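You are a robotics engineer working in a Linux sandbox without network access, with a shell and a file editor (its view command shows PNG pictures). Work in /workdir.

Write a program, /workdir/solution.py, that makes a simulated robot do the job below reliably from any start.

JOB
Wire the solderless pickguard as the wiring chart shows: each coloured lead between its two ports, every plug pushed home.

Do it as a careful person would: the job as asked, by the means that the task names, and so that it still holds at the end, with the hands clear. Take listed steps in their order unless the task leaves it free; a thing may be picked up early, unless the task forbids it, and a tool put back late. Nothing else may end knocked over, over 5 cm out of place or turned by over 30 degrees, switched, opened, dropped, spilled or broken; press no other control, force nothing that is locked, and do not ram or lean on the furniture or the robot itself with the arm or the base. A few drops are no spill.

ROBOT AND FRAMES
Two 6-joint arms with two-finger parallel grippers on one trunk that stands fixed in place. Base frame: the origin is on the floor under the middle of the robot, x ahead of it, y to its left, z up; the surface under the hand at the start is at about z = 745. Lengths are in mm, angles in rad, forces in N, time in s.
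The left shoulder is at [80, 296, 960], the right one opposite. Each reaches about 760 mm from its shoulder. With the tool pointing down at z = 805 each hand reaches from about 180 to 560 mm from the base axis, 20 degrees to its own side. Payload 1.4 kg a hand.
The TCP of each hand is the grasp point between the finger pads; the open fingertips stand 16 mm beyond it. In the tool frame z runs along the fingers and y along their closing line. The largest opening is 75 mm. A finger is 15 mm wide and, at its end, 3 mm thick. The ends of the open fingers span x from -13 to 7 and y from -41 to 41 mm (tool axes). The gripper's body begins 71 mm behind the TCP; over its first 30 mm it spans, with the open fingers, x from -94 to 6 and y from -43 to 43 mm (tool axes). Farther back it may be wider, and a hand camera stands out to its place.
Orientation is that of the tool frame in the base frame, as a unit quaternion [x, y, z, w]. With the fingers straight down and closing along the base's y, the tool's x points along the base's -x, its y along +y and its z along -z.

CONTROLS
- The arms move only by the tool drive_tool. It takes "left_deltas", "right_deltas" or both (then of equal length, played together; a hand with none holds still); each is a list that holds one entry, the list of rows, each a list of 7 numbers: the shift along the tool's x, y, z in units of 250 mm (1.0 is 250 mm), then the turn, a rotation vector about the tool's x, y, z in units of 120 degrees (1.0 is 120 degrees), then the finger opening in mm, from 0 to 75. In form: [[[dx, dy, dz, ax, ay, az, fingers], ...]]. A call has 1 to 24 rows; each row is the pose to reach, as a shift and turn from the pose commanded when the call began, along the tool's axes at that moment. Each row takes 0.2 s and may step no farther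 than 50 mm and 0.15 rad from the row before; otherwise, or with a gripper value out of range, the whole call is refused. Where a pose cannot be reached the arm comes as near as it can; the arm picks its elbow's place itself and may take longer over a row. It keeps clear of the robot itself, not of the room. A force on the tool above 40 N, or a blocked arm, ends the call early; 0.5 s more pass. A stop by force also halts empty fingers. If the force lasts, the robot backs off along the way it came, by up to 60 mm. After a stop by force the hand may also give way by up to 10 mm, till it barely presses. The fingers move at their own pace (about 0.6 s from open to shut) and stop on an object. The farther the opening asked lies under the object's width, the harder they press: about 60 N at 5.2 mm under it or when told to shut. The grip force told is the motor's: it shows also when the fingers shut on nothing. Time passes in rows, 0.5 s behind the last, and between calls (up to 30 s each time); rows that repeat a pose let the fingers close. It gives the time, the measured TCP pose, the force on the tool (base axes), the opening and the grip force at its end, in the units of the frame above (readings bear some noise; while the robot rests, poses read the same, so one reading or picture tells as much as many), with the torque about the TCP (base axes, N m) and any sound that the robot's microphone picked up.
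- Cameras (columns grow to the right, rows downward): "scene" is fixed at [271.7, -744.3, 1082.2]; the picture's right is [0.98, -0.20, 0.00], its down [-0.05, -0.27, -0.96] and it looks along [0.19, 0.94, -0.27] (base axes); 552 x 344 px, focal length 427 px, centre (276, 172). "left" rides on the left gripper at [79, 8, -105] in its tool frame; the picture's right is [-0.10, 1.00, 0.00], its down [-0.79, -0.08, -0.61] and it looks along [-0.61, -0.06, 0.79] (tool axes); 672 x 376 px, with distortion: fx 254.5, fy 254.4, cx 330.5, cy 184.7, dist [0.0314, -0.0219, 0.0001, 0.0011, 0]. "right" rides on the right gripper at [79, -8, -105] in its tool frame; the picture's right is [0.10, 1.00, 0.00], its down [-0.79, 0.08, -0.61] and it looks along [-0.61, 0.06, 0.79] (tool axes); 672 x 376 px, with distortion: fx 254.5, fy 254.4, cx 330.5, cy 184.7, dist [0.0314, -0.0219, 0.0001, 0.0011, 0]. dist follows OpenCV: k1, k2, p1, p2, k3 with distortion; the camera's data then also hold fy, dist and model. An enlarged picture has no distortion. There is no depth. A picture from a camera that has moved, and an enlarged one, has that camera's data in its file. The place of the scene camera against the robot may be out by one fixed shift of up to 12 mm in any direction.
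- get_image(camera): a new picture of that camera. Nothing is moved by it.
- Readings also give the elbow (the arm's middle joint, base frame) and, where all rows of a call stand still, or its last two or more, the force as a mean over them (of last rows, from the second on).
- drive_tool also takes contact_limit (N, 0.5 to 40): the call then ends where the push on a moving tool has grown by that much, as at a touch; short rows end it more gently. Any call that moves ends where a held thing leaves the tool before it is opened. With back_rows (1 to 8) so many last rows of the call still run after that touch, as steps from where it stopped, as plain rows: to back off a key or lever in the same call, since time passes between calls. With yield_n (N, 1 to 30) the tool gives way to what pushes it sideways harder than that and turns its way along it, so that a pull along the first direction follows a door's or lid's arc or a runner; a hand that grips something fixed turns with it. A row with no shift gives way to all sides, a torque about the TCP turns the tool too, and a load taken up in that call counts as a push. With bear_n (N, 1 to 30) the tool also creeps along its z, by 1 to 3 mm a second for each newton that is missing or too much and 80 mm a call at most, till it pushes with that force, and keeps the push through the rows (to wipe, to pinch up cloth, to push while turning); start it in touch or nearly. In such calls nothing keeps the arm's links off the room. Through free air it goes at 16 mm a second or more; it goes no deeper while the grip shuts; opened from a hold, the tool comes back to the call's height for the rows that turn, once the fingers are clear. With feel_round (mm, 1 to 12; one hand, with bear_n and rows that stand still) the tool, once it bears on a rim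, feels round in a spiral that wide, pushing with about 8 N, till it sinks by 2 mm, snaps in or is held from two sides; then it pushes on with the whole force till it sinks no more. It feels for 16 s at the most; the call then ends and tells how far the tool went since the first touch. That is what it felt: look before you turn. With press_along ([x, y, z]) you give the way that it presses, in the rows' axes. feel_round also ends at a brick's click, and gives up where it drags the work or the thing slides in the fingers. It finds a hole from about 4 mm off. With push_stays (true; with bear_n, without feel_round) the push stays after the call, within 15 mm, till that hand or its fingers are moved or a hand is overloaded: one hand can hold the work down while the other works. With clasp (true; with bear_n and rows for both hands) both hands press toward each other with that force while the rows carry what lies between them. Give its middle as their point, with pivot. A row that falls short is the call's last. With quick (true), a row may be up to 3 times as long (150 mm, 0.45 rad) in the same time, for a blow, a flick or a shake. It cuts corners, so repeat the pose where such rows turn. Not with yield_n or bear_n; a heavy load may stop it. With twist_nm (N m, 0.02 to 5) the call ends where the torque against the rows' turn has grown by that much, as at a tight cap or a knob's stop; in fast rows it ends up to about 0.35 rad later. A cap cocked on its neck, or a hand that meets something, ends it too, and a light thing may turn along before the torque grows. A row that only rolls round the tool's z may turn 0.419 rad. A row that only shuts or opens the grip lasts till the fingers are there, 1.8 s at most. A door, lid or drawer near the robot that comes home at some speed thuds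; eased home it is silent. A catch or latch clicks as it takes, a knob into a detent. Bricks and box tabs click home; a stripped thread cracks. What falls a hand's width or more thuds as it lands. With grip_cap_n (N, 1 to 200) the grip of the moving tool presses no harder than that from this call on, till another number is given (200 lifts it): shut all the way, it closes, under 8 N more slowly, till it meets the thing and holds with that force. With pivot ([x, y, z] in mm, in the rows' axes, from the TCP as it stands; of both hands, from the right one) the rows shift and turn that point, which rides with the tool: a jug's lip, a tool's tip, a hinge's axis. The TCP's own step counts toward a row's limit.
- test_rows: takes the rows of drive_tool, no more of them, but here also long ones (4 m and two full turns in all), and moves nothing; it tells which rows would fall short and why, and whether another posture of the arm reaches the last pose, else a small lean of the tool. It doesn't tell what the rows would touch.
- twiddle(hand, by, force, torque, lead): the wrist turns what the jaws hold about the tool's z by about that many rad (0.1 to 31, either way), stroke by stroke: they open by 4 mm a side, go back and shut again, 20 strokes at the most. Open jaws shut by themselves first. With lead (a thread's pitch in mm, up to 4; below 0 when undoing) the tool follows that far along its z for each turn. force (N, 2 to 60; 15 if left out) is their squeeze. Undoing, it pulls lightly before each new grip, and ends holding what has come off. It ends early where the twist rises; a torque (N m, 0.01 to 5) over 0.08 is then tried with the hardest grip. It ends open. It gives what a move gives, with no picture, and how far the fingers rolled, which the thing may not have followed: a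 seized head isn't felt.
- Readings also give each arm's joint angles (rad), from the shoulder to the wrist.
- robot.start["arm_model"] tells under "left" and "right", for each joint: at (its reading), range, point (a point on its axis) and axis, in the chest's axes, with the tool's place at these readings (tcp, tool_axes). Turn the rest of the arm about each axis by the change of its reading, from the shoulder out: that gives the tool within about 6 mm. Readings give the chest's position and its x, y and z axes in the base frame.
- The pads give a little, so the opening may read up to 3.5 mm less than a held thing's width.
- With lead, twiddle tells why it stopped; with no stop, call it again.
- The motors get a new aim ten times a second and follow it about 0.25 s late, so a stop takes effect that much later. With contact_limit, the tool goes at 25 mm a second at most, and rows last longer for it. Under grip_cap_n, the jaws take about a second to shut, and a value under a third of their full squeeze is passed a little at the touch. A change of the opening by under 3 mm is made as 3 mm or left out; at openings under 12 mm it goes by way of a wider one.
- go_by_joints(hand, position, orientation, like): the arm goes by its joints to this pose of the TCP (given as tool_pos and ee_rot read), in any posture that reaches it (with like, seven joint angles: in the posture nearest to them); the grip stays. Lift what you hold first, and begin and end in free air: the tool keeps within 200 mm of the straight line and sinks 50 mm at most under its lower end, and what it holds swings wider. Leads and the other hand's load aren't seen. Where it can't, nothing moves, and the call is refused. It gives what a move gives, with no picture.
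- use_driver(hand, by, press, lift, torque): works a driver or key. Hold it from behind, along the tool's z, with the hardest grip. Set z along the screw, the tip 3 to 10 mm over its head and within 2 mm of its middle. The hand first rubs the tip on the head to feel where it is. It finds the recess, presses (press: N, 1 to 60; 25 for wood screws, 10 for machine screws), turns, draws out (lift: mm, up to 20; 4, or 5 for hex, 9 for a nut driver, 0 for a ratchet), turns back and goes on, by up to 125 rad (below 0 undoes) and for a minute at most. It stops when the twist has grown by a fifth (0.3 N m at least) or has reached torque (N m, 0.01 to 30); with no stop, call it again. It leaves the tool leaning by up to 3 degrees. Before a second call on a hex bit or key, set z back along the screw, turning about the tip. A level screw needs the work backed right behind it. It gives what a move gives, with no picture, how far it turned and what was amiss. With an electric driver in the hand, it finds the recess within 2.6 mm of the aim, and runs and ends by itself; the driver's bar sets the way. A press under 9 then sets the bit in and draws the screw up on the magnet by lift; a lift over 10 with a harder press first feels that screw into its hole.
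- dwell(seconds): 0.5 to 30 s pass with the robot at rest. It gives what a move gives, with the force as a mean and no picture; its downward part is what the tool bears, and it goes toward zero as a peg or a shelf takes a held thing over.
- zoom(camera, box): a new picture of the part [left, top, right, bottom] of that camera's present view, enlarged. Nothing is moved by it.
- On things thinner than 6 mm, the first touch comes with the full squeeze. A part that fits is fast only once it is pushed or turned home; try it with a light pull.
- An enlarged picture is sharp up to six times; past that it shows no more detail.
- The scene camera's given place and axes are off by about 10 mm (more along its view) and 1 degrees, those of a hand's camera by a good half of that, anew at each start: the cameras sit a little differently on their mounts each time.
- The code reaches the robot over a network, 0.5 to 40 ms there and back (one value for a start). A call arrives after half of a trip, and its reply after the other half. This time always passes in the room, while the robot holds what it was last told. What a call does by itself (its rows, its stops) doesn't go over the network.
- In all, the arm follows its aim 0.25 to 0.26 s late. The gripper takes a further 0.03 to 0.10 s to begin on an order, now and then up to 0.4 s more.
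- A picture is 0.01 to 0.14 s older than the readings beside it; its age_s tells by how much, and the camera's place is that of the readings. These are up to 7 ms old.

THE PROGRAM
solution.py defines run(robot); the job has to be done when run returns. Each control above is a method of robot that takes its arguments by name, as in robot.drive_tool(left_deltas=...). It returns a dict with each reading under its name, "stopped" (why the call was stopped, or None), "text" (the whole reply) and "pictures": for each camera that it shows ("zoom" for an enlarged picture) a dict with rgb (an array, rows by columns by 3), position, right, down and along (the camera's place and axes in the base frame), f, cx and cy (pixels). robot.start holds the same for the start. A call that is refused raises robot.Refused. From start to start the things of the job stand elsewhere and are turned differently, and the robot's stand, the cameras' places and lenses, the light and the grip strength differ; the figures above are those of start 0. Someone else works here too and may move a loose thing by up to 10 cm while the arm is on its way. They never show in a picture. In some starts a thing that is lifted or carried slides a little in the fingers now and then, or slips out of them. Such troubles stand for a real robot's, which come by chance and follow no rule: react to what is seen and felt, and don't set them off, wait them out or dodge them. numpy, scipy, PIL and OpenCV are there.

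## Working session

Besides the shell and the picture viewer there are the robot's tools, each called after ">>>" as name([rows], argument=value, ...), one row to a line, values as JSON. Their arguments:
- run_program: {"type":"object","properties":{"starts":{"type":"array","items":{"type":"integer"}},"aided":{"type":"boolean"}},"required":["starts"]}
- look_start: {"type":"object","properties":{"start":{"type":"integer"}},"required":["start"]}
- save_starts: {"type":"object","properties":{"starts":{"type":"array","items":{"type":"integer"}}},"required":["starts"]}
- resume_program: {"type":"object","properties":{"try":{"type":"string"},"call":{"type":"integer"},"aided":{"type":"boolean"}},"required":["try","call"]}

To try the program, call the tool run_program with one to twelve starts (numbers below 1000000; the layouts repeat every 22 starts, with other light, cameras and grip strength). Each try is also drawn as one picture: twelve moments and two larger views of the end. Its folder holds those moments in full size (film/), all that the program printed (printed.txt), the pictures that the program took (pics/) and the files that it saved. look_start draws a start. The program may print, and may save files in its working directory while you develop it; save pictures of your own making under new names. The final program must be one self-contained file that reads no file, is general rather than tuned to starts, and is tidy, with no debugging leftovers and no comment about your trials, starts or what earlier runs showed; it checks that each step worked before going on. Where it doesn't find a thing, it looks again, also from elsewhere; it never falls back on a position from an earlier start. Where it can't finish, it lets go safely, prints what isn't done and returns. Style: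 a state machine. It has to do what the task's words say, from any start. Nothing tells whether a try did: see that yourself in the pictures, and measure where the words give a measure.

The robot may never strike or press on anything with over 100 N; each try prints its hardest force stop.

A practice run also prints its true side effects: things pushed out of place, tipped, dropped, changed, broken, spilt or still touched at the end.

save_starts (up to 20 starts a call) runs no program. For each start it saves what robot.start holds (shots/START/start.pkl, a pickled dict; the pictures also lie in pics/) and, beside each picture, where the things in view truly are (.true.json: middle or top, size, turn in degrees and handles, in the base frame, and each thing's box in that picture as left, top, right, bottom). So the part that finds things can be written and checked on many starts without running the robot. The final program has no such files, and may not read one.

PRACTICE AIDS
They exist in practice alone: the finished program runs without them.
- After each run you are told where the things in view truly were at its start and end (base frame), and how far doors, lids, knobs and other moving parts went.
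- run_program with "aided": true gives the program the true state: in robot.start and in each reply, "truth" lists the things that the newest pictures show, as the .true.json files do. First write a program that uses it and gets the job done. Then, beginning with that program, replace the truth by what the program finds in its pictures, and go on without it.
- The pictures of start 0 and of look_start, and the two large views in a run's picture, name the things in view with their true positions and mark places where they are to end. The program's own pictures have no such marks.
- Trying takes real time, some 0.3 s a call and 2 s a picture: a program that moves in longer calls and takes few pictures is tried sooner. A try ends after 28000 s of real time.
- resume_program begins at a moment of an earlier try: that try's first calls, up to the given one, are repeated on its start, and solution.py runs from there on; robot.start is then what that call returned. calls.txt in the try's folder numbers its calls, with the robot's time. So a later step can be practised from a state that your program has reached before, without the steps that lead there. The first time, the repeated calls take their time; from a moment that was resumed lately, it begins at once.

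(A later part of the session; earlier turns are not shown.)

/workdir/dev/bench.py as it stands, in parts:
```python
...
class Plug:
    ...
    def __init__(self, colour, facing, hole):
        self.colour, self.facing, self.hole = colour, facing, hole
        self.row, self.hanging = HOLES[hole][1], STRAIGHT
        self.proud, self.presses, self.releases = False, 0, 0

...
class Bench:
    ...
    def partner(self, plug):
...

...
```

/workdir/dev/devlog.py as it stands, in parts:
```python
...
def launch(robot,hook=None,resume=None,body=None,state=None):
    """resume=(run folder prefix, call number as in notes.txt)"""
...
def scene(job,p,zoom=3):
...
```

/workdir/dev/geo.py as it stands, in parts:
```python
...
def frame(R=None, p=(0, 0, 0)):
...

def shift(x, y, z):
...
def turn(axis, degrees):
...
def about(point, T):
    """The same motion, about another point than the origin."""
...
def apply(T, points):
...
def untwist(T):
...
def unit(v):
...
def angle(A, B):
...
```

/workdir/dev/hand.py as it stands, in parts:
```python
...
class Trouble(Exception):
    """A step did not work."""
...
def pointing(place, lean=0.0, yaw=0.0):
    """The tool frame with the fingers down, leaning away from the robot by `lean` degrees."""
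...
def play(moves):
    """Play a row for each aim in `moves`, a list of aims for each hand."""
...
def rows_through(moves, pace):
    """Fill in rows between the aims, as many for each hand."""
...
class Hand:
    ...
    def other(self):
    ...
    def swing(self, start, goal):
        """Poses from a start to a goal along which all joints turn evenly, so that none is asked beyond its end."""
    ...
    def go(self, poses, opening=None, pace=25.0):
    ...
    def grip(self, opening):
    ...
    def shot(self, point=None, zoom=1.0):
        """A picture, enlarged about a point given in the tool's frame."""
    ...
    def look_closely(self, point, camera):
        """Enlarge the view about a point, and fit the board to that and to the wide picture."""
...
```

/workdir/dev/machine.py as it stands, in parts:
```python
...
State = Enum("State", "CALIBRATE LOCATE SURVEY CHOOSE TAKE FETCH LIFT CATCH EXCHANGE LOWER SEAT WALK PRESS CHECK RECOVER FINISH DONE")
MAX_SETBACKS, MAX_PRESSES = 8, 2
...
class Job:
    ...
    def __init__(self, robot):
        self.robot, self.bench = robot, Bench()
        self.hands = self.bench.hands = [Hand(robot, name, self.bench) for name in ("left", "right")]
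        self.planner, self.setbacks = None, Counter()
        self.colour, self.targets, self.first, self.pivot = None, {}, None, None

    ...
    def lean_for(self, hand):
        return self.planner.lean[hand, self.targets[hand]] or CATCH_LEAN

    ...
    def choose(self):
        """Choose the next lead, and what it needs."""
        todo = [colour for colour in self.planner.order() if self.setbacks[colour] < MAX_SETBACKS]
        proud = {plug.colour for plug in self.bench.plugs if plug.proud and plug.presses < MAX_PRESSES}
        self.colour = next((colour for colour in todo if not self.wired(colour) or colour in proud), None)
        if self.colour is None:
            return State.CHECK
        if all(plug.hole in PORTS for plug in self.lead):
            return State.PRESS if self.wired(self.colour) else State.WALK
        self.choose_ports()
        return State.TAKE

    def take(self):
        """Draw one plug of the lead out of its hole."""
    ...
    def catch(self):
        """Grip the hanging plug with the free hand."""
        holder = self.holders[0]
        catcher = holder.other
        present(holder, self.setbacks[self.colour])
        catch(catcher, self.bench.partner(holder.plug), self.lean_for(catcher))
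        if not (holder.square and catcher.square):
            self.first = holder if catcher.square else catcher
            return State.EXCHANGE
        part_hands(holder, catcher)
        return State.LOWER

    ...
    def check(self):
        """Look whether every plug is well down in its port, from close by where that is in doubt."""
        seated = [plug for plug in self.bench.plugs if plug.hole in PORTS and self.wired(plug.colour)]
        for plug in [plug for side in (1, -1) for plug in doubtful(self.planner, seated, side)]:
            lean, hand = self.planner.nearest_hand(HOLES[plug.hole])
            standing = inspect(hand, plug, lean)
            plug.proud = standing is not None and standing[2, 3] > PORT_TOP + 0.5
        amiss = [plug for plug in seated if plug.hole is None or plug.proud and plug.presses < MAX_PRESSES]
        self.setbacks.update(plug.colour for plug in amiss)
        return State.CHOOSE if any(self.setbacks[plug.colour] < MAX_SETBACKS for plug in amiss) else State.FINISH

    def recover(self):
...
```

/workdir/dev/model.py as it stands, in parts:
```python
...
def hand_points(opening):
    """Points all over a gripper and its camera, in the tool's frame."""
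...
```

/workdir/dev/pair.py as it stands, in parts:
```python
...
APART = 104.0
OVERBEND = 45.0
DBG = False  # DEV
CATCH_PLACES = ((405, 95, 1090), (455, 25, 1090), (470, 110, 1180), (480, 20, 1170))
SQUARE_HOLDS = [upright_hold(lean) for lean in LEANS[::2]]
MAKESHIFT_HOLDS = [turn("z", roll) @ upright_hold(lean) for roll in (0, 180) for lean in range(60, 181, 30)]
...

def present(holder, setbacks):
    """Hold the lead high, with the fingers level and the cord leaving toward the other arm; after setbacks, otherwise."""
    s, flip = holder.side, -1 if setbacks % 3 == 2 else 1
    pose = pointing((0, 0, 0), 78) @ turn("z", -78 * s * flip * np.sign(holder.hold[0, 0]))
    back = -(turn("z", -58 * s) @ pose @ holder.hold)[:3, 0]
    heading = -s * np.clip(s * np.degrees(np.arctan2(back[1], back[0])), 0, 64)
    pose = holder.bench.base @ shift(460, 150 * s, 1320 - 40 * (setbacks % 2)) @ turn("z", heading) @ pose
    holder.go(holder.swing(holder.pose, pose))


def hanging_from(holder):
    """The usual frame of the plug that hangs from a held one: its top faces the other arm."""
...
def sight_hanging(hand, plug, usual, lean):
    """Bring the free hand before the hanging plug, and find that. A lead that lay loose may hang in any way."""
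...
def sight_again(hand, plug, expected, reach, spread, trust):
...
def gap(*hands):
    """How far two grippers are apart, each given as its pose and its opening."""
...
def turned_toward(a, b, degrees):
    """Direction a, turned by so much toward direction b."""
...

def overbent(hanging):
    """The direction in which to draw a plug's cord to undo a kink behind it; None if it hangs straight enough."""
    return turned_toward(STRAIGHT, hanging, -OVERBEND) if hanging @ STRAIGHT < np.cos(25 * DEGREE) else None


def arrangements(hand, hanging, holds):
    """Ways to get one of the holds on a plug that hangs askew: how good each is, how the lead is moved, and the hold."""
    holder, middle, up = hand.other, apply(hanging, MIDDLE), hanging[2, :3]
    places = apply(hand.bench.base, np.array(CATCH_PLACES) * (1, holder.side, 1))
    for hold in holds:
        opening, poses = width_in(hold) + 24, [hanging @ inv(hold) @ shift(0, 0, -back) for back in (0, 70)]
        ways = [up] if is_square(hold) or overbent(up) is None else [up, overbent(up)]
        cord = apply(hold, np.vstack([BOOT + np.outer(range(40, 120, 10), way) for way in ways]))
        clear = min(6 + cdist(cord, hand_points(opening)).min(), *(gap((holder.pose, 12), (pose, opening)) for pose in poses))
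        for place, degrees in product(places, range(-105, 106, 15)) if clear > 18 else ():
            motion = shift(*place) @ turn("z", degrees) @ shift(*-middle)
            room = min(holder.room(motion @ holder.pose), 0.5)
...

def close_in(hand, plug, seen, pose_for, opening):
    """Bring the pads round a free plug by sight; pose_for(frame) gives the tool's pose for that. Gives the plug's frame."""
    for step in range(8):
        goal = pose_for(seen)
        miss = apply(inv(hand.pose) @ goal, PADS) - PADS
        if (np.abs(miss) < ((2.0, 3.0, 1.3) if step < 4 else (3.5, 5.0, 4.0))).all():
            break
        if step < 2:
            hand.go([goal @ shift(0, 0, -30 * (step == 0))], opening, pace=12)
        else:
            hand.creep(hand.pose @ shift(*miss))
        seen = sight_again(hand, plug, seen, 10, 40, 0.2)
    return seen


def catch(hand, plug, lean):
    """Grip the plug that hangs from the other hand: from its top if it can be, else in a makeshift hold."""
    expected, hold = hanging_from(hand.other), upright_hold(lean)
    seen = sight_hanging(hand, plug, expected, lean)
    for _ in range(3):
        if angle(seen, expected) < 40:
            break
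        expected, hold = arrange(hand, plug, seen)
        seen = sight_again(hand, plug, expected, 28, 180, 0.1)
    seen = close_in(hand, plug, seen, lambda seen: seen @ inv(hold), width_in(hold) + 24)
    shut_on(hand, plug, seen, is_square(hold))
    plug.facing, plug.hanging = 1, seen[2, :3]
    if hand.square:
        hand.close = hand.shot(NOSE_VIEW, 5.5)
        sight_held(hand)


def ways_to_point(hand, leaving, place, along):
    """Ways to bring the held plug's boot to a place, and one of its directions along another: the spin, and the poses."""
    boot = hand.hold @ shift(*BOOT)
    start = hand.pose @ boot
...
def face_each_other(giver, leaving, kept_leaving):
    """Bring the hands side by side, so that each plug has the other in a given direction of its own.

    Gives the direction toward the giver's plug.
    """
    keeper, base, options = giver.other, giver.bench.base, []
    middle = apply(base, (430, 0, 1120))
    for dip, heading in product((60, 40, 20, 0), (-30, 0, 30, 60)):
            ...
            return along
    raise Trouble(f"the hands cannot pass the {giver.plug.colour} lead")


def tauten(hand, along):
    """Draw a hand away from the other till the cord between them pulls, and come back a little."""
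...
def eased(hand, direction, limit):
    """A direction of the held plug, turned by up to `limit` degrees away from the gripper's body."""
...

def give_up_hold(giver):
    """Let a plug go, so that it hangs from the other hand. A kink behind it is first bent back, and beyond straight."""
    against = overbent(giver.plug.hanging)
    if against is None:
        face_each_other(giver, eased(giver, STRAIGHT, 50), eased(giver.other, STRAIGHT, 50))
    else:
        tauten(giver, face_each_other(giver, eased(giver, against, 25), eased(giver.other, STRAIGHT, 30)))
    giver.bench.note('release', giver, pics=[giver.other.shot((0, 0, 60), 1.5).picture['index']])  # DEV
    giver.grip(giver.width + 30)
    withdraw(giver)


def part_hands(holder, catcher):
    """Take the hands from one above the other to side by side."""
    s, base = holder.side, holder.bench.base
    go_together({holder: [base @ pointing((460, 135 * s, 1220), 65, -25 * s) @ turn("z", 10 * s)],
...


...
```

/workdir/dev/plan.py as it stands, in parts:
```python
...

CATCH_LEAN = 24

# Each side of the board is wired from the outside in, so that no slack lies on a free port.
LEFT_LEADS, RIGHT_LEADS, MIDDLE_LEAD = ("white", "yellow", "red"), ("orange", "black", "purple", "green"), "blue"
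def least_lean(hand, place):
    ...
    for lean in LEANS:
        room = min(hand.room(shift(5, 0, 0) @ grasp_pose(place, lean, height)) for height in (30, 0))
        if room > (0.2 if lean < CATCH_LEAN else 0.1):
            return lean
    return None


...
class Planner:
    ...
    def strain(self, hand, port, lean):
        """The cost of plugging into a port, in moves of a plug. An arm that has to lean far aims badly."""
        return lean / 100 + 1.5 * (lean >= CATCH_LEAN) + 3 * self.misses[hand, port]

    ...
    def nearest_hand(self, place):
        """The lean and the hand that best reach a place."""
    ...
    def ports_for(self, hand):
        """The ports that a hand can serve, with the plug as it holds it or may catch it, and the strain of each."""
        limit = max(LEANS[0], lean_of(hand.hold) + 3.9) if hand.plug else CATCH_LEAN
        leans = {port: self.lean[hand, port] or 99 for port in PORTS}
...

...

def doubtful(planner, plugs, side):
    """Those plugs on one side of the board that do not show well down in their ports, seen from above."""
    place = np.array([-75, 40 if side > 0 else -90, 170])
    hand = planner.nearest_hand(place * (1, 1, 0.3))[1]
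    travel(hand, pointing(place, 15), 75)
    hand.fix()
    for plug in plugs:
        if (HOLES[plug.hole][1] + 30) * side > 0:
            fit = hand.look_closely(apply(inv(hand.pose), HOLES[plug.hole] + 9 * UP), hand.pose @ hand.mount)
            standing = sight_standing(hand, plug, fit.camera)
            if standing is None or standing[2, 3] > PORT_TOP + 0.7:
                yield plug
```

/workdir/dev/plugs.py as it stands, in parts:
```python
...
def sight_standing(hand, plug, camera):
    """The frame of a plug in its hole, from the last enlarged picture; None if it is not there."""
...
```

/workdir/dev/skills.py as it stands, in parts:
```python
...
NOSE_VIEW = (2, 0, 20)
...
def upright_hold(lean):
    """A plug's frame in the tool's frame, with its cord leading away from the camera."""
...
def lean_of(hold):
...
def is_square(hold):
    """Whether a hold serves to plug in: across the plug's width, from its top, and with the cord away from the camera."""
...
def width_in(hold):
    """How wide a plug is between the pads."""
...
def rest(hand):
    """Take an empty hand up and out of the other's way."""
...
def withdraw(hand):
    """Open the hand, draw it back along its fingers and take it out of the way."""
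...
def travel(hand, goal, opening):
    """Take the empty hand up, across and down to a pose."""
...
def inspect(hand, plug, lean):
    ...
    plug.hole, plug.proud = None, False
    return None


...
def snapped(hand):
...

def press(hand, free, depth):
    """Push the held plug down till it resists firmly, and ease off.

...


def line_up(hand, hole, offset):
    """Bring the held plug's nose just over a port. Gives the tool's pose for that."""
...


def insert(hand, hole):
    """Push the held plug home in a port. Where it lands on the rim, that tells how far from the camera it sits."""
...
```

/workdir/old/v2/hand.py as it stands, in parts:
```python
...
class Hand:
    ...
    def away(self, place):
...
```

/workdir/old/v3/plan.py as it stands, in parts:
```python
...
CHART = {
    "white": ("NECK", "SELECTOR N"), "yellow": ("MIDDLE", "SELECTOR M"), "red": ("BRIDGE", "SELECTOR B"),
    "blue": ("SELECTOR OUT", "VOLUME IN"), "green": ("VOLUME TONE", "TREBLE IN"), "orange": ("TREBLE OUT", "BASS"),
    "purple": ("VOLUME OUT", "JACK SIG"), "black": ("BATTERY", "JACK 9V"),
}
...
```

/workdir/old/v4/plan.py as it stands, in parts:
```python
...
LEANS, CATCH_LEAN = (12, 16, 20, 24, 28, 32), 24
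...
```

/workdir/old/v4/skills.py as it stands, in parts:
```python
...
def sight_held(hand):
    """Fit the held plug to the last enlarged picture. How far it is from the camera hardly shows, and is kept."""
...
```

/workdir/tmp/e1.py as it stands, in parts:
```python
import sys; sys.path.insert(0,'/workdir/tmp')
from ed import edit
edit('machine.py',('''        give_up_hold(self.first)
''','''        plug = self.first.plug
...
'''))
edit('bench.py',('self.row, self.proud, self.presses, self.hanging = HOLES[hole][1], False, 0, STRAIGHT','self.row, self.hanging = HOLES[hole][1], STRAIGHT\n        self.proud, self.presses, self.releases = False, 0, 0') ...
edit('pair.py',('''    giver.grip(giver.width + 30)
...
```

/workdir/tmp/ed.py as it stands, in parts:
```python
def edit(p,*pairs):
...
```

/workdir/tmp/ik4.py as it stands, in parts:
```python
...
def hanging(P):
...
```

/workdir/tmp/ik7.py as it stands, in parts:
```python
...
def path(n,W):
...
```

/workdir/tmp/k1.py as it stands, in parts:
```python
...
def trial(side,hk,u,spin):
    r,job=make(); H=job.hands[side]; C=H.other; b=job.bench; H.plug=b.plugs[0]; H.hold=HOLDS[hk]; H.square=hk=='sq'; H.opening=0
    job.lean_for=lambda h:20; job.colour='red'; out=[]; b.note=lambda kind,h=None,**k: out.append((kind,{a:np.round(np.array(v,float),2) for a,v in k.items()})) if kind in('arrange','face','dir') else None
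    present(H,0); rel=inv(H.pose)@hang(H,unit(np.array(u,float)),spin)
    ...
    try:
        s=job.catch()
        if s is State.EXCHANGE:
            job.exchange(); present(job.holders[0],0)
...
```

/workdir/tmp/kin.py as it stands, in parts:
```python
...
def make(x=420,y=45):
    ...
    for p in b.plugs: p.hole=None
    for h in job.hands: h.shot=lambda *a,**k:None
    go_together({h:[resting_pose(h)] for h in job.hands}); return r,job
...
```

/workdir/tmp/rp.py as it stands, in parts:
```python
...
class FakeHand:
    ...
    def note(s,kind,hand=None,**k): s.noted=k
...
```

```bash
cd /workdir; cat tmp/ed.py; cp -r dev old/dev_036pre; python - <<'E'
import sys; sys.path.insert(0,'/workdir/tmp')
from ed import edit
edit('skills.py',
(('def press(hand, free, depth):','def line_up('),'''def rock(hand):
    """Rock a pressed plug about its nose, and ease it toward the shoulder. A soft arm jams it against the port's far wall."""
    start, inward = hand.aim, unit((hand.chain.points[0] - hand.read[:3, 3]) * (1, 1, 0))
    rocked = start @ about(apply(hand.hold, -NOSE * UP), turn("y", 4))
    play(rows_through({hand: [rocked, shift(*(3 * inward)) @ rocked, shift(*(5 * inward)) @ start, start]}, 3))


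def press(hand, free, depth):
    """Push the held plug down till it resists firmly, and ease off.

    `free` is the force before any touch, and `depth` how far below the port's mouth the nose is aimed.
    """
    home = lambda: hand.plug.hole or snapped(hand)
    while hand.force[2] - free < (18 if home() else 23) and depth < 33:
        hand.rise(-4, pace=2)
        depth += 4
    hand.bench.note('push', hand, depth=depth, force=hand.force[2] - free, snapped=snapped(hand))  # DEV
    if home():
        hand.rise(depth - NOSE - 5, pace=4)
        return
    rock(hand)
    hand.bench.note('rocked', hand, force=hand.force[2] - free, snapped=snapped(hand))  # DEV
    if not home():
        hand.rise(depth - 4, pace=4)
        depth = 4
    if home():
        press(hand, free, depth)


'''))
edit('pair.py',
('OVERBEND = 45.0','OVERBEND = 18.0'),
('CATCH_PLACES = ((405, 95, 1090), (455, 25, 1090), (470, 110, 1180), (480, 20, 1170))',
 'CATCH_PLACES = ((405, 95, 1090), (455, 25, 1090), (470, 110, 1180), (480, 20, 1170), (450, 110, 1250), (400, 20, 1250),\n                (420, 110, 1330), (390, 20, 1330), (400, 90, 1400))'),
(('def present(holder, setbacks):','    pose = pointing((0, 0, 0), 78)'),'''def present(holder, looks):
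    """Hold the lead high, with the fingers level and the cord leaving toward the other arm; for every second look, away."""
    s, flip = holder.side, -1 if looks % 2 else 1
'''),
('1320 - 40 * (setbacks % 2)','1320 - 40 * (looks // 2 % 2)'),
(('def overbent(hanging):','def close_in('),'''def overbent(hanging):
    """The direction in which to draw a plug's cord to undo a kink behind it: a little beyond straight, as it springs back."""
    return turned_toward(STRAIGHT, hanging, -min(OVERBEND, np.degrees(np.arccos(min(1, hanging @ STRAIGHT)))))


def stances(holder, hanging):
    """Ways to take a hanging plug to a place for catching: how good each is, and the plug's motion.

    They are sorted by the holder's pose before that motion. High up it has to raise its fingers, in steps.
    """
    boot, axis = apply(holder.pose @ holder.hold, BOOT), unit(np.cross(holder.pose[:3, 2], UP))
    places = apply(holder.bench.base, np.array(CATCH_PLACES) * (1, holder.side, 1))
    left = {shift(*place) @ turn("z", degrees) @ shift(*-apply(hanging, MIDDLE)) for place, degrees in ()}


'''))
E
python - <<'E'
import sys; sys.path.insert(0,'/workdir/tmp')
from ed import edit
edit('pair.py',
(('def stances(holder, hanging):','def close_in('),'''def stances(holder, hanging):
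    """Ways to take a hanging plug to a place for catching. High up, the holder has to raise its fingers for that.

    Gives the holder's pose with the fingers raised, and the motions open to it from there, each with its merit.
    """
    boot, axis = apply(holder.pose @ holder.hold, BOOT), unit(np.cross(holder.pose[:3, 2], UP))
    places = apply(holder.bench.base, np.array(CATCH_PLACES) * (1, holder.side, 1))
    motions = [(degrees, shift(*place) @ turn("z", degrees) @ shift(*-apply(hanging, MIDDLE)))
               for place, degrees in product(places, range(-105, 106, 15))]
    for rise in (0, 17, -17, 34, 51):
        pose = about(boot, frame(Rot.from_rotvec(axis * rise * DEGREE).as_matrix())) @ holder.pose
        rooms = [holder.room(motion @ pose) for _, motion in motions]
        yield pose, [(min(room, 0.3) - abs(degrees) / 1000 - abs(rise) / 300, motion)
                     for room, (degrees, motion) in zip(rooms, motions) if room > 0.08]
        motions = [option for room, option in zip(rooms, motions) if room < 0.2]


def arrangements(hand, hanging, holds):
    """Ways to get one of the holds on a plug that hangs askew: the merit, the plug's motion, the holder's pose and the hold."""
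    up = hanging[2, :3]
    for (holding, motions), hold in product(stances(hand.other, hanging), holds):
        opening, poses = width_in(hold) + 24, [hanging @ inv(hold) @ shift(0, 0, -back) for back in (0, 70)]
        ways = [up] if is_square(hold) else [up, overbent(up)]
        cord = apply(hold, np.vstack([BOOT + np.outer(range(40, 120, 10), way) for way in ways]))
        clear = min(6 + cdist(cord, hand_points(opening)).min(), *(gap((holding, 12), (pose, opening)) for pose in poses))
        for merit, motion in motions if clear > 18 else ():
            room = min(hand.room(motion @ poses[0]), 0.5)
            if room > 0.1 and hand.room(motion @ poses[1]) > 0.05:
                merit += room + min(clear, 40) / 100 - is_square(hold) * abs(lean_of(hold) - 24) / 100
                yield merit, motion, motion @ holding, hold


def arrange(hand, hanging, options):
    """Move the lead and bring the free hand before its hanging plug. Gives the plug's frame, and the hold to take."""
    _, motion, holding, hold = max(options, key=lambda option: option[0])
    hand.bench.note('arrange', hand, u=hanging[2, :3], tool=hold[2, :3], pads=hold[1, :3], score=_, at=apply(inv(hand.bench.base) @ motion @ hanging, MIDDLE), turn=untwist(motion)[5] / DEGREE, rise=angle(holding, motion @ hand.other.pose), n=len(options))  # DEV
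    holder, goal = hand.other, motion @ hanging @ inv(hold) @ shift(0, 0, -70)
    rest(hand)
    holder.go(holder.swing(holder.pose, holding), pace=20)
    hand.go([*hand.swing(hand.pose, goal @ shift(0, 0, -30)), goal], width_in(hold) + 24, pace=35)
    return motion @ hanging, hold


'''),
(('def catch(hand, plug, lean):','    seen = close_in(hand, plug, seen, lambda'),'''def catch(hand, plug, lean):
    """Grip the plug that hangs from the other hand, and tell whether it hung within reach.

    It is gripped from its top; only after several looks does a makeshift hold do.
    """
    expected, hold = hanging_from(hand.other), upright_hold(lean)
    plug.looks += 1
    seen = sight_hanging(hand, plug, expected, lean)
    for _ in range(3):
        if angle(seen, expected) < 40 and hand.room(seen @ inv(hold)) > 0.02:
            break
        options = list(arrangements(hand, seen, SQUARE_HOLDS))
        if not options and plug.looks > 1:
            options = list(arrangements(hand, seen, MAKESHIFT_HOLDS))
        if not options:
            hand.bench.note('no way', hand, u=seen[2, :3], looks=plug.looks)  # DEV
            return False
        expected, hold = arrange(hand, seen, options)
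        seen = sight_again(hand, plug, expected, 28, 180, 0.1)
'''),
('''    plug.facing, plug.hanging = 1, seen[2, :3]
    if hand.square:
        hand.close = hand.shot(NOSE_VIEW, 5.5)
        sight_held(hand)
''','''    plug.facing, plug.hanging, plug.looks = 1, seen[2, :3], 0
    if hand.square:
        hand.close = hand.shot(NOSE_VIEW, 5.5)
        sight_held(hand)
    return True
'''),
('''    Gives the direction toward the giver's plug.
''','''    Gives the direction toward the giver's plug; None if the arms cannot do it.
'''),
('''    raise Trouble(f"the hands cannot pass the {giver.plug.colour} lead")
''','''    return None
'''),
(('def give_up_hold(giver):','def part_hands('),'''def give_up_hold(giver):
    """Let a plug go, so that it hangs from the other hand. The cord is first drawn straight, as far as the arms allow."""
    for limit in (0, 15, 30, 50):
        along = face_each_other(giver, eased(giver, overbent(giver.plug.hanging), limit), eased(giver.other, STRAIGHT, 20 + limit))
        if along is not None:
            break
    else:
        raise Trouble(f"the hands cannot pass the {giver.plug.colour} lead")
    tauten(giver, along)
    giver.bench.note('release', giver, limit=limit, pics=[giver.other.shot((0, 0, 60), 1.5).picture['index']])  # DEV
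    giver.grip(giver.width + 30)
    withdraw(giver)


'''))
edit('bench.py',('self.proud, self.presses, self.releases = False, 0, 0','self.proud, self.presses, self.looks, self.releases = False, 0, 0, 0'))
edit('machine.py',
('''        catcher = holder.other
        present(holder, self.setbacks[self.colour])
        catch(catcher, self.bench.partner(holder.plug), self.lean_for(catcher))
''','''        catcher, plug = holder.other, self.bench.partner(holder.plug)
        present(holder, plug.looks)
        if not catch(catcher, plug, self.lean_for(catcher)):
            if plug.looks > 2:
                raise Trouble(f"the {plug.colour} plug hangs out of reach")
            withdraw(catcher)
            return State.CATCH
'''))
E
sed -n '/^def overbent/,/^def close_in/p' dev/pair.py | head -30
cd tmp; python - <<'E'
import re
s=open('k1.py').read()
s=s.replace("        s=job.catch()\n","        b.plugs[1].looks=0; s=job.catch()\n        if s is State.CATCH: out.append(('second look',{})); b.plugs[1].looks=4; s=job.catch()\n").replace("('arrange','face','dir')","('arrange','face','dir','release')").replace("for a,v in k.items()}","for a,v in k.items() if a!='pics'}")
open('k1.py','w').write(s)
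s=open('kin.py').read()
s=s.replace("h.shot=lambda *a,**k:None","h.shot=lambda *a,**k:type('S',(),dict(picture={'index':0}))")
open('kin.py','w').write(s)
E
time python k1.py
```

```text
def edit(p,*pairs):
    p='/workdir/dev/'+p; s=open(p).read()
    for a,b in pairs:
        if isinstance(a,tuple): i=s.index(a[0]); j=s.index(a[1],i) if a[1] else len(s); s=s[:i]+b+s[j:]; continue
        assert s.count(a)==1,(p,a,s.count(a))
        s=s.replace(a,b)
    open(p,'w').write(s)
def overbent(hanging):
    """The direction in which to draw a plug's cord to undo a kink behind it: a little beyond straight, as it springs back."""
    return turned_toward(STRAIGHT, hanging, -min(OVERBEND, np.degrees(np.arccos(min(1, hanging @ STRAIGHT)))))


def stances(holder, hanging):
    """Ways to take a hanging plug to a place for catching. High up, the holder has to raise its fingers for that.

    Gives the holder's pose with the fingers raised, and the motions open to it from there, each with its merit.
    """
    boot, axis = apply(holder.pose @ holder.hold, BOOT), unit(np.cross(holder.pose[:3, 2], UP))
    places = apply(holder.bench.base, np.array(CATCH_PLACES) * (1, holder.side, 1))
    motions = [(degrees, shift(*place) @ turn("z", degrees) @ shift(*-apply(hanging, MIDDLE)))
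               for place, degrees in product(places, range(-105, 106, 15))]
    for rise in (0, 17, -17, 34, 51):
        pose = about(boot, frame(Rot.from_rotvec(axis * rise * DEGREE).as_matrix())) @ holder.pose
        rooms = [holder.room(motion @ pose) for _, motion in motions]
        yield pose, [(min(room, 0.3) - abs(degrees) / 1000 - abs(rise) / 300, motion)
                     for room, (degrees, motion) in zip(rooms, motions) if room > 0.08]
        motions = [option for room, option in zip(rooms, motions) if room < 0.2]


def arrangements(hand, hanging, holds):
    """Ways to get one of the holds on a plug that hangs askew: the merit, the plug's motion, the holder's pose and the hold."""
    up = hanging[2, :3]
    for (holding, motions), hold in product(stances(hand.other, hanging), holds):
        opening, poses = width_in(hold) + 24, [hanging @ inv(hold) @ shift(0, 0, -back) for back in (0, 70)]
        ways = [up] if is_square(hold) else [up, overbent(up)]
        cord = apply(hold, np.vstack([BOOT + np.outer(range(40, 120, 10), way) for way in ways]))
        clear = min(6 + cdist(cord, hand_points(opening)).min(), *(gap((holding, 12), (pose, opening)) for pose in poses))
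l back (1, 0, 0.17) 0 ok gap 26 far 131  14s 
      face cost=30.0 along=[0.5  0.87 0.  ] leaving=[ 1.    0.   -0.09] n=29.0 
      release limit=15.0
r back (1, 0, 0.17) 0 ok gap 26 far 131  12s 
      face cost=30.0 along=[ 0.5  -0.87  0.  ] leaving=[ 1.    0.   -0.09] n=29.0 
      release limit=15.0
l back (0.6, 0.7, 0.4) 0 ok gap 21 far 129  18s 
      arrange tool=[ 0.47  0.   -0.88] pads=[0. 1. 0.] score=0.99 at=[ 405.   95. 1090.] turn=0.0 rise=0.0 n=81.0 
      face cost=30.0 along=[0.5  0.87 0.  ] leaving=[0.99 0.   0.17] n=17.0 
      release limit=0.0
r top0 (0.7, 0, -0.7) 0 ok gap 38 far 124  88s 
      second look  
      arrange tool=[ 0. -1.  0.] pads=[ 0. -0. -1.] score=0.88 at=[ 450. -110. 1250.] turn=45.0 rise=34.0 n=17.0 
      arrange tool=[ 0.21  0.   -0.98] pads=[0. 1. 0.] score=1.03 at=[ 400.  -90. 1400.] turn=0.0 rise=0.0 n=5.0 
      face cost=-60.0 along=[ 0.   -0.5  -0.87] leaving=[ 1.    0.   -0.09] n=49.0 
      release limit=15.0
r sq (0.7, 0, -0.7) 30 ok gap 21 far 129  63s 
      second look  
      arrange tool=[ 0. -1.  0.] pads=[ 0. -0. -1.] score=1.02 at=[ 405.  -95. 1090.] turn=15.0 rise=0.0 n=18.0 
      face cost=-80.0 along=[ 0.38  0.66 -0.64] leaving=[ 0.89 -0.    0.46] n=42.0 
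      release limit=0.0
l sq (0.2, 0.95, 0) 0 ok gap 53 far 128  12s 
      arrange tool=[ 0.47  0.   -0.88] pads=[0. 1. 0.] score=1.01 at=[ 405.   95. 1090.] turn=0.0 rise=0.0 n=200.0
l sq (0.2, -0.95, 0) 0 ok gap 52 far 128  12s 
      arrange tool=[ 0.47  0.   -0.88] pads=[0. 1. 0.] score=1.01 at=[ 405.   95. 1090.] turn=0.0 rise=0.0 n=153.0
l side (1, 0, 0.17) 90 ok gap 26 far 135  34s 
      arrange tool=[ 0.47  0.   -0.88] pads=[0. 1. 0.] score=1.0 at=[ 420.  110. 1330.] turn=-45.0 rise=34.0 n=44.0 
      arrange tool=[ 0.34  0.   -0.94] pads=[0. 1. 0.] score=0.88 at=[ 455.   25. 1090.] turn=0.0 rise=17.0 n=4.0 
      face cost=45.0 along=[0.5  0.87 0.  ] leaving=[0.99 0.   0.17] n=39.0 
      release limit=0.0
r side (0.5, 0.5, -0.7) 90 ok gap 69 far 124  106s 
      second look  
      arrange tool=[1. 0. 0.] pads=[ 0. -1. -0.] score=1.1 at=[ 420. -110. 1330.] turn=0.0 rise=17.0 n=64.0 
      arrange tool=[1. 0. 0.] pads=[ 0. -1. -0.] score=1.16 at=[ 450. -110. 1250.] turn=15.0 rise=0.0 n=53.0 
      face cost=45.0 along=[-0.87  0.5   0.  ] leaving=[ 0.89 -0.11  0.44] n=21.0 
      release limit=0.0
l sq (1, 0, 0.17) 180 ok gap 20 far 128  61s 
      second look  
      arrange tool=[0. 0. 1.] pads=[ 0. -1.  0.] score=1.2 at=[ 405.   95. 1090.] turn=0.0 rise=0.0 n=79.0 
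      face cost=5.0 along=[ 0.   -0.94 -0.34] leaving=[ 0.99 -0.    0.16] n=41.0 
      release limit=0.0
l sq (0, 0, -1) 0 FAIL the red plug hangs out of reach gap 140 far 0  42s 
      second look 
l sq (0.1, 0, 1) 0 ok gap 71 far 124  55s 
      second look  
      arrange tool=[1. 0. 0.] pads=[0. 1. 0.] score=1.2 at=[ 405.   95. 1090.] turn=0.0 rise=0.0 n=145.0 
      face cost=0.0 along=[-0.5  -0.87  0.  ] leaving=[ 0.99  0.   -0.15] n=33.0 
      release limit=0.0
real	8m42.528s
user	7m30.618s
sys	0m0.813s
```

```bash
cd /workdir; cat tmp/pl2.py; python tmp/pl2.py 0 0 > tmp/pl_before.txt; python - <<'E'
import sys; sys.path.insert(0,'/workdir/tmp')
from ed import edit
edit('plan.py',
('CATCH_LEAN = 24\n','LONG_LEAN = 24\n'),
('(0.2 if lean < CATCH_LEAN else 0.1)','(0.2 if lean < LONG_LEAN else 0.1)'),
('return lean / 100 + 1.5 * (lean >= CATCH_LEAN) + 3 * self.misses[hand, port]','return lean / 100 + 1.5 * (lean >= LONG_LEAN) + 3 * (lean > LONG_LEAN) + 3 * self.misses[hand, port]'),
('if hand.plug else CATCH_LEAN','if hand.plug else LEANS[-1]'),
(('def doubtful(planner, plugs, side):',None),'''def doubtful(planner, plugs, side):
    """Those plugs on one side of the board that do not show well down in their ports, seen from above."""
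    plugs = [plug for plug in plugs if (HOLES[plug.hole][1] + 30) * side > 0]
    if not plugs:
        return
    place = np.array([-75, 40 if side > 0 else -90, 170])
    hand = planner.nearest_hand(place * (1, 1, 0.3))[1]
    travel(hand, pointing(place, 15), 75)
    hand.fix()
    for plug in plugs:
        fit = hand.look_closely(apply(inv(hand.pose), HOLES[plug.hole] + 9 * UP), hand.pose @ hand.mount)
        standing = sight_standing(hand, plug, fit.camera)
        if standing is None or standing[2, 3] > PORT_TOP + 0.7:
            yield plug
'''))
edit('machine.py',
('or CATCH_LEAN','or LONG_LEAN'),
('self.planner, self.setbacks = None, Counter()','self.planner, self.setbacks, self.checked = None, Counter(), False'),
('''        """Choose the next lead, and what it needs."""''','''        """Choose the next lead, and what it needs. The work is checked after the first side of the board, and at the end."""'''),
('''        if self.colour is None:
            return State.CHECK
''','''        halfway = set(filter(self.wired, CHART)) in (set(LEFT_LEADS), set(RIGHT_LEADS))
        if not self.checked and (halfway or self.colour is None):
            return State.CHECK
        if self.colour is None:
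            return State.FINISH
        self.checked = False
'''),
('''        amiss = [plug for plug in seated if plug.hole is None or plug.proud and plug.presses < MAX_PRESSES]
        self.setbacks.update(plug.colour for plug in amiss)
        return State.CHOOSE if any(self.setbacks[plug.colour] < MAX_SETBACKS for plug in amiss) else State.FINISH
''','''        self.setbacks.update(plug.colour for plug in seated if plug.hole is None)
        self.checked = True
        return State.CHOOSE
'''))
E
python tmp/pl2.py 0 0 > tmp/pl_after.txt; diff tmp/pl_before.txt tmp/pl_after.txt; cut -c1-400 tmp/pl_after.txt | head -60
```

```text
import sys,pickle,time; sys.path.insert(0,'/workdir/dev')
import plan
from machine import *
class Rb: start=pickle.load(open('shots/0/start.pkl','rb'))
for x,y in [(x+float(sys.argv[1]),y+float(sys.argv[2])*np.sign(y-10)) for x,y in ((420,45),(470,-5),(470,45),(470,-105),(420,-105),(370,45),(470,-55),(370,-55),(370,-5),(420,95))]:
    b=Bench(); b.base=inv(shift(x,y,739)); b.hands=[Hand(Rb,n,b) for n in('left','right')]
    P=Planner(b); o=P.order(); print(x,y,[round(h.room(pointing((-45,190*h.side,220),5)),2) for h in b.hands],[round(P.nearest_hand(np.array([-75,yy,51]))[1].room(pointing((-75,yy,170),15)),2) for yy in(40,-90)],'look',[[round(h.room(pointing((a,c*h.side,z),12)),2) for a,c,z in PLUG_LOOKOUTS] for h in b.hands])
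    taken=frozenset();out=[]
    for col in o:
        s=col+' '
        p=P.first_ports(col,taken,*map(P.ports_for,b.hands))
        s+='/'.join(f'{a}@{P.lean[h,a]}' for h,a in zip(b.hands,p))
        final=set(p)==set(CHART[col]); k=max((0,1),key=lambda i:(in_line(p[1-i],p[i]),(b.hands[i].side==outward(col))!=final)); h2=b.hands[1-k]
        for sw in np.radians((0,20,40)):
            rm=[h2.room(shift(*(HOLES[p[k]]+(-APART*np.sin(sw),APART*h2.side*np.cos(sw),z)))@turn('x',-t*h2.side)@inv(upright_hold(P.lean[h2,p[1-k]]))) for z,t in((80,26),(50,32))]
            if min(rm)>.08: break
        rm+=[b.hands[k].room(shift(*(HOLES[p[k]]+75*UP))@turn('x',12*h2.side)@inv(upright_hold(P.lean[b.hands[k],p[k]])))]
        if min(rm)<0.05 or sw: s+=f' [WAIT {np.degrees(sw):.0f} {np.round(rm,2)}]'
        while set(p)!=set(CHART[col]):
            n=P.walks(CHART[col],taken)[p][1]; k=int(n[0]==p[0]); _,l,h=P.mover(p[k],n[k]); W=lifted_way(col,HOLES[p[k]],n[k],p[1-k]); T=next((t for t in(0,10,20,30) if all(h.room(shift(*w)@turn('y',-t)@inv(upright_hold(l)))>.12 for w in W)),'NO'); s+=f' [{p[k]}>{n[k]} {h.name[0]}{l}+{T}'+' X'*int(crosses(HOLES[p[k]],HOLES[n[k]],HOLES[p[1-k]]))+' IL'*int(in_line(p[1-k],n[k]))+']'; p=n
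        out.append(s); taken|=set(CHART[col])
    print('    ','\n     '.join(x for x in out if '[' in x or 'NONE' in x))
3d2
<      black VOLUME OUT@12/BATTERY@12 [VOLUME OUT>JACK 9V r12+0 X]
6d4
<      white NECK@12/SELECTOR B@12 [SELECTOR B>SELECTOR N l12+0 X]
9d6
<      yellow MIDDLE@12/VOLUME IN@12 [VOLUME IN>SELECTOR M l12+0 X]
30c27
<      black BRIDGE@12/BATTERY@12 [BRIDGE>JACK 9V r12+0 X]
---
>      
33d29
<      yellow MIDDLE@12/VOLUME IN@12 [VOLUME IN>SELECTOR M l12+0 X]
420.0 45.0 [np.float64(0.34), np.float64(0.29)] [np.float64(0.65), np.float64(0.6)] look [[np.float64(0.62), np.float64(0.47), np.float64(0.56), np.float64(0.53)], [np.float64(0.61), np.float64(0.44), np.float64(0.52), np.float64(0.41)]]
     white NECK@12/BRIDGE@12 [BRIDGE>SELECTOR N l12+0 X]
470.0 -5.0 [np.float64(0.23), np.float64(0.24)] [np.float64(0.53), np.float64(0.62)] look [[np.float64(0.6), np.float64(0.46), np.float64(0.45), np.float64(0.4)], [np.float64(0.6), np.float64(0.47), np.float64(0.46), np.float64(0.41)]]
     black VOLUME OUT@20/BATTERY@12 [VOLUME OUT>JACK 9V r12+0 X]
470.0 45.0 [np.float64(0.26), np.float64(0.2)] [np.float64(0.61), np.float64(0.55)] look [[np.float64(0.6), np.float64(0.48), np.float64(0.47), np.float64(0.47)], [np.float64(0.59), np.float64(0.44), np.float64(0.42), np.float64(0.31)]]
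     white NECK@12/SELECTOR OUT@16 [SELECTOR OUT>SELECTOR N l12+0 X]
     black VOLUME OUT@12/BATTERY@16 [VOLUME OUT>JACK 9V r12+0 X]
470.0 -105.0 [np.float64(0.1), np.float64(0.27)] [np.float64(0.58), np.float64(0.71)] look [[np.float64(0.57), np.float64(0.37), np.float64(0.35), np.float64(-0.03)], [np.float64(0.59), np.float64(0.5), np.float64(0.48), np.float64(0.53)]]
     orange SELECTOR M@12/BRIDGE@12 [SELECTOR M>VOLUME IN r12+0] [BRIDGE>JACK SIG r12+0] [VOLUME IN>TREBLE OUT r12+0] [JACK SIG>BASS r12+0]
     black SELECTOR M@12/BRIDGE@12 [SELECTOR M>VOLUME IN r12+0] [BRIDGE>JACK SIG r12+0] [VOLUME IN>BRIDGE r12+0] [JACK SIG>BATTERY r12+0] [BRIDGE>JACK 9V r12+0 X]
     purple SELECTOR M@12/BRIDGE@12 [SELECTOR M>VOLUME IN r12+0] [BRIDGE>JACK SIG r12+0] [VOLUME IN>VOLUME OUT r12+0]
     green SELECTOR OUT@24/TREBLE IN@12 [SELECTOR OUT>VOLUME TONE r12+0]
420.0 -105.0 [np.float64(0.23), np.float64(0.35)] [np.float64(0.63), np.float64(0.73)] look [[np.float64(0.59), np.float64(0.4), np.float64(0.47), np.float64(0.26)], [np.float64(0.61), np.float64(0.47), np.float64(0.56), np.float64(0.58)]]
     orange VOLUME TONE@24/JACK SIG@12 [VOLUME TONE>TREBLE OUT r12+0] [JACK SIG>BASS r12+0]
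     black VOLUME TONE@24/JACK SIG@12 [VOLUME TONE>BRIDGE r12+0] [JACK SIG>BATTERY r12+0] [BRIDGE>JACK 9V r12+0 X]
     purple VOLUME TONE@24/JACK SIG@12 [VOLUME TONE>VOLUME OUT r12+0]
     green SELECTOR OUT@12/TREBLE IN@12 [SELECTOR OUT>VOLUME TONE r12+0]
370.0 45.0 [np.float64(0.37), np.float64(0.35)] [np.float64(0.67), np.float64(0.63)] look [[np.float64(0.59), np.float64(0.42), np.float64(0.61), np.float64(0.56)], [np.float64(0.59), np.float64(0.43), np.float64(0.58), np.float64(0.46)]]
     
470.0 -55.0 [np.float64(0.19), np.float64(0.26)] [np.float64(0.49), np.float64(0.67)] look [[np.float64(0.59), np.float64(0.43), np.float64(0.41), np.float64(0.28)], [np.float64(0.6), np.float64(0.49), np.float64(0.48), np.float64(0.48)]]
     orange VOLUME TONE@20/JACK SIG@12 [VOLUME TONE>TREBLE OUT r12+0] [JACK SIG>BASS r12+0]
     black VOLUME TONE@20/JACK SIG@12 [VOLUME TONE>BRIDGE r12+0] [JACK SIG>BATTERY r12+0] [BRIDGE>JACK 9V r12+0 X]
     purple VOLUME TONE@20/JACK SIG@12 [VOLUME TONE>VOLUME OUT r12+0]
370.0 -55.0 [np.float64(0.34), np.float64(0.37)] [np.float64(0.59), np.float64(0.71)] look [[np.float64(0.59), np.float64(0.42), np.float64(0.57), np.float64(0.45)], [np.float64(0.59), np.float64(0.42), np.float64(0.61), np.float64(0.57)]]
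     black BRIDGE@12/BATTERY@12 [BRIDGE>JACK 9V r12+0 X]
370.0 -5.0 [np.float64(0.36), np.float64(0.37)] [np.float64(0.62), np.float64(0.68)] look [[np.float64(0.59), np.float64(0.43), np.float64(0.59), np.float64(0.51)], [np.float64(0.59), np.float64(0.43), np.float64(0.6), np.float64(0.52)]]
     
420.0 95.0 [np.float64(0.35), np.float64(0.25)] [np.float64(0.7), np.float64(0.54)] look [[np.float64(0.61), np.float64(0.47), np.float64(0.56), np.float64(0.57)], [np.float64(0.6), np.float64(0.41), np.float64(0.48), np.float64(0.29)]]
     white NECK@12/BRIDGE@20 [BRIDGE>SELECTOR N l12+0 X]
```

```bash
cd /workdir; sed -i 's/+ 3 \* (lean > LONG_LEAN)/+ 10 * (lean > LONG_LEAN)/' dev/plan.py; python tmp/pl2.py 0 0 > tmp/pl_after.txt; diff tmp/pl_before.txt tmp/pl_after.txt; python tmp/pl2.py 12 10 2>&1 | cut -c1-200 | grep -v "^[0-9]" | tail -32
cat > solution.py <<'E'
import sys; sys.path.insert(0,'/workdir/dev')
from devlog import *
def hook(kind,job,state):
    if kind=='trouble':
        scene(job,(0,0,200),1.0)
        if sum(job.setbacks.values())>=6: raise StopIteration
def run(robot): launch(robot,hook)
E
cp solution.py tmp/devstub.py
```

```text
     white NECK@12/SELECTOR OUT@12 [SELECTOR OUT>SELECTOR N l12+0 X]
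     black VOLUME OUT@12/BATTERY@12 [VOLUME OUT>JACK 9V r12+0 X]
     orange VOLUME TONE@16/JACK SIG@12 [VOLUME TONE>TREBLE OUT r12+0] [JACK SIG>BASS r12+0]
     black VOLUME OUT@24/BATTERY@16 [VOLUME OUT>JACK 9V r12+0 X]
     purple VOLUME TONE@16/JACK SIG@12 [VOLUME TONE>VOLUME OUT r12+0]
     white NECK@12/SELECTOR B@12 [SELECTOR B>SELECTOR N l12+0 X]
     white NECK@12/SELECTOR OUT@24 [SELECTOR OUT>SELECTOR N l12+0 X]
     yellow MIDDLE@12/VOLUME OUT@12 [VOLUME OUT>SELECTOR M l12+0 X]
     red SELECTOR B@12/VOLUME OUT@12 [VOLUME OUT>BRIDGE l16+0]
     black VOLUME OUT@12/BATTERY@20 [VOLUME OUT>JACK 9V r12+10 X]
     orange SELECTOR M@16/BRIDGE@12 [SELECTOR M>VOLUME IN r12+0] [BRIDGE>JACK SIG r12+0] [VOLUME IN>TREBLE OUT r12+0] [JACK SIG>BASS r12+0]
     black SELECTOR M@16/BRIDGE@12 [SELECTOR M>VOLUME IN r12+0] [BRIDGE>JACK SIG r12+0] [VOLUME IN>BRIDGE r12+0] [JACK SIG>BATTERY r12+0] [BRIDGE>JACK 9V r12+0 X]
     purple SELECTOR M@16/BRIDGE@12 [SELECTOR M>VOLUME IN r12+0] [BRIDGE>JACK SIG r12+0] [VOLUME IN>VOLUME OUT r12+0]
     green SELECTOR M@16/BRIDGE@12 [SELECTOR M>SELECTOR OUT r12+0] [BRIDGE>TREBLE IN r12+0] [SELECTOR OUT>VOLUME TONE r12+0]
     orange SELECTOR B@12/BRIDGE@12 [SELECTOR B>VOLUME IN r12+0] [BRIDGE>JACK SIG r12+0] [VOLUME IN>TREBLE OUT r12+0] [JACK SIG>BASS r12+0]
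     black SELECTOR B@12/BRIDGE@12 [SELECTOR B>VOLUME IN r12+0] [BRIDGE>JACK SIG r12+0] [VOLUME IN>BRIDGE r12+0] [JACK SIG>BATTERY r12+0] [BRIDGE>JACK 9V r12+0 X]
     purple SELECTOR B@12/BRIDGE@12 [SELECTOR B>VOLUME IN r12+0] [BRIDGE>JACK SIG r12+0] [VOLUME IN>VOLUME OUT r12+0]
     green SELECTOR OUT@20/TREBLE IN@12 [SELECTOR OUT>VOLUME TONE r12+0]
     white NECK@12/BRIDGE@12 [BRIDGE>SELECTOR N l12+0 X]
     orange VOLUME TONE@24/JACK SIG@12 [VOLUME TONE>TREBLE OUT r12+0] [JACK SIG>BASS r12+0]
     black VOLUME TONE@24/JACK SIG@12 [VOLUME TONE>BRIDGE r12+0] [JACK SIG>BATTERY r12+0] [BRIDGE>JACK 9V r12+0 X]
     purple VOLUME TONE@24/JACK SIG@12 [VOLUME TONE>VOLUME OUT r12+0]
     green SELECTOR OUT@16/TREBLE IN@12 [SELECTOR OUT>VOLUME TONE r12+0]
     orange VOLUME IN@12/JACK SIG@12 [VOLUME IN>TREBLE OUT r12+0] [JACK SIG>BASS r12+0]
     black BRIDGE@16/BATTERY@12 [BRIDGE>JACK 9V r12+0 X]
     black BRIDGE@12/BATTERY@12 [BRIDGE>JACK 9V r12+0 X]
     white NECK@12/BRIDGE@24 [BRIDGE>SELECTOR N l12+0 X]
     yellow MIDDLE@12/VOLUME OUT@12 [VOLUME OUT>SELECTOR M l12+0 X]
     red SELECTOR B@12/VOLUME OUT@12 [VOLUME OUT>BRIDGE l12+0]
```

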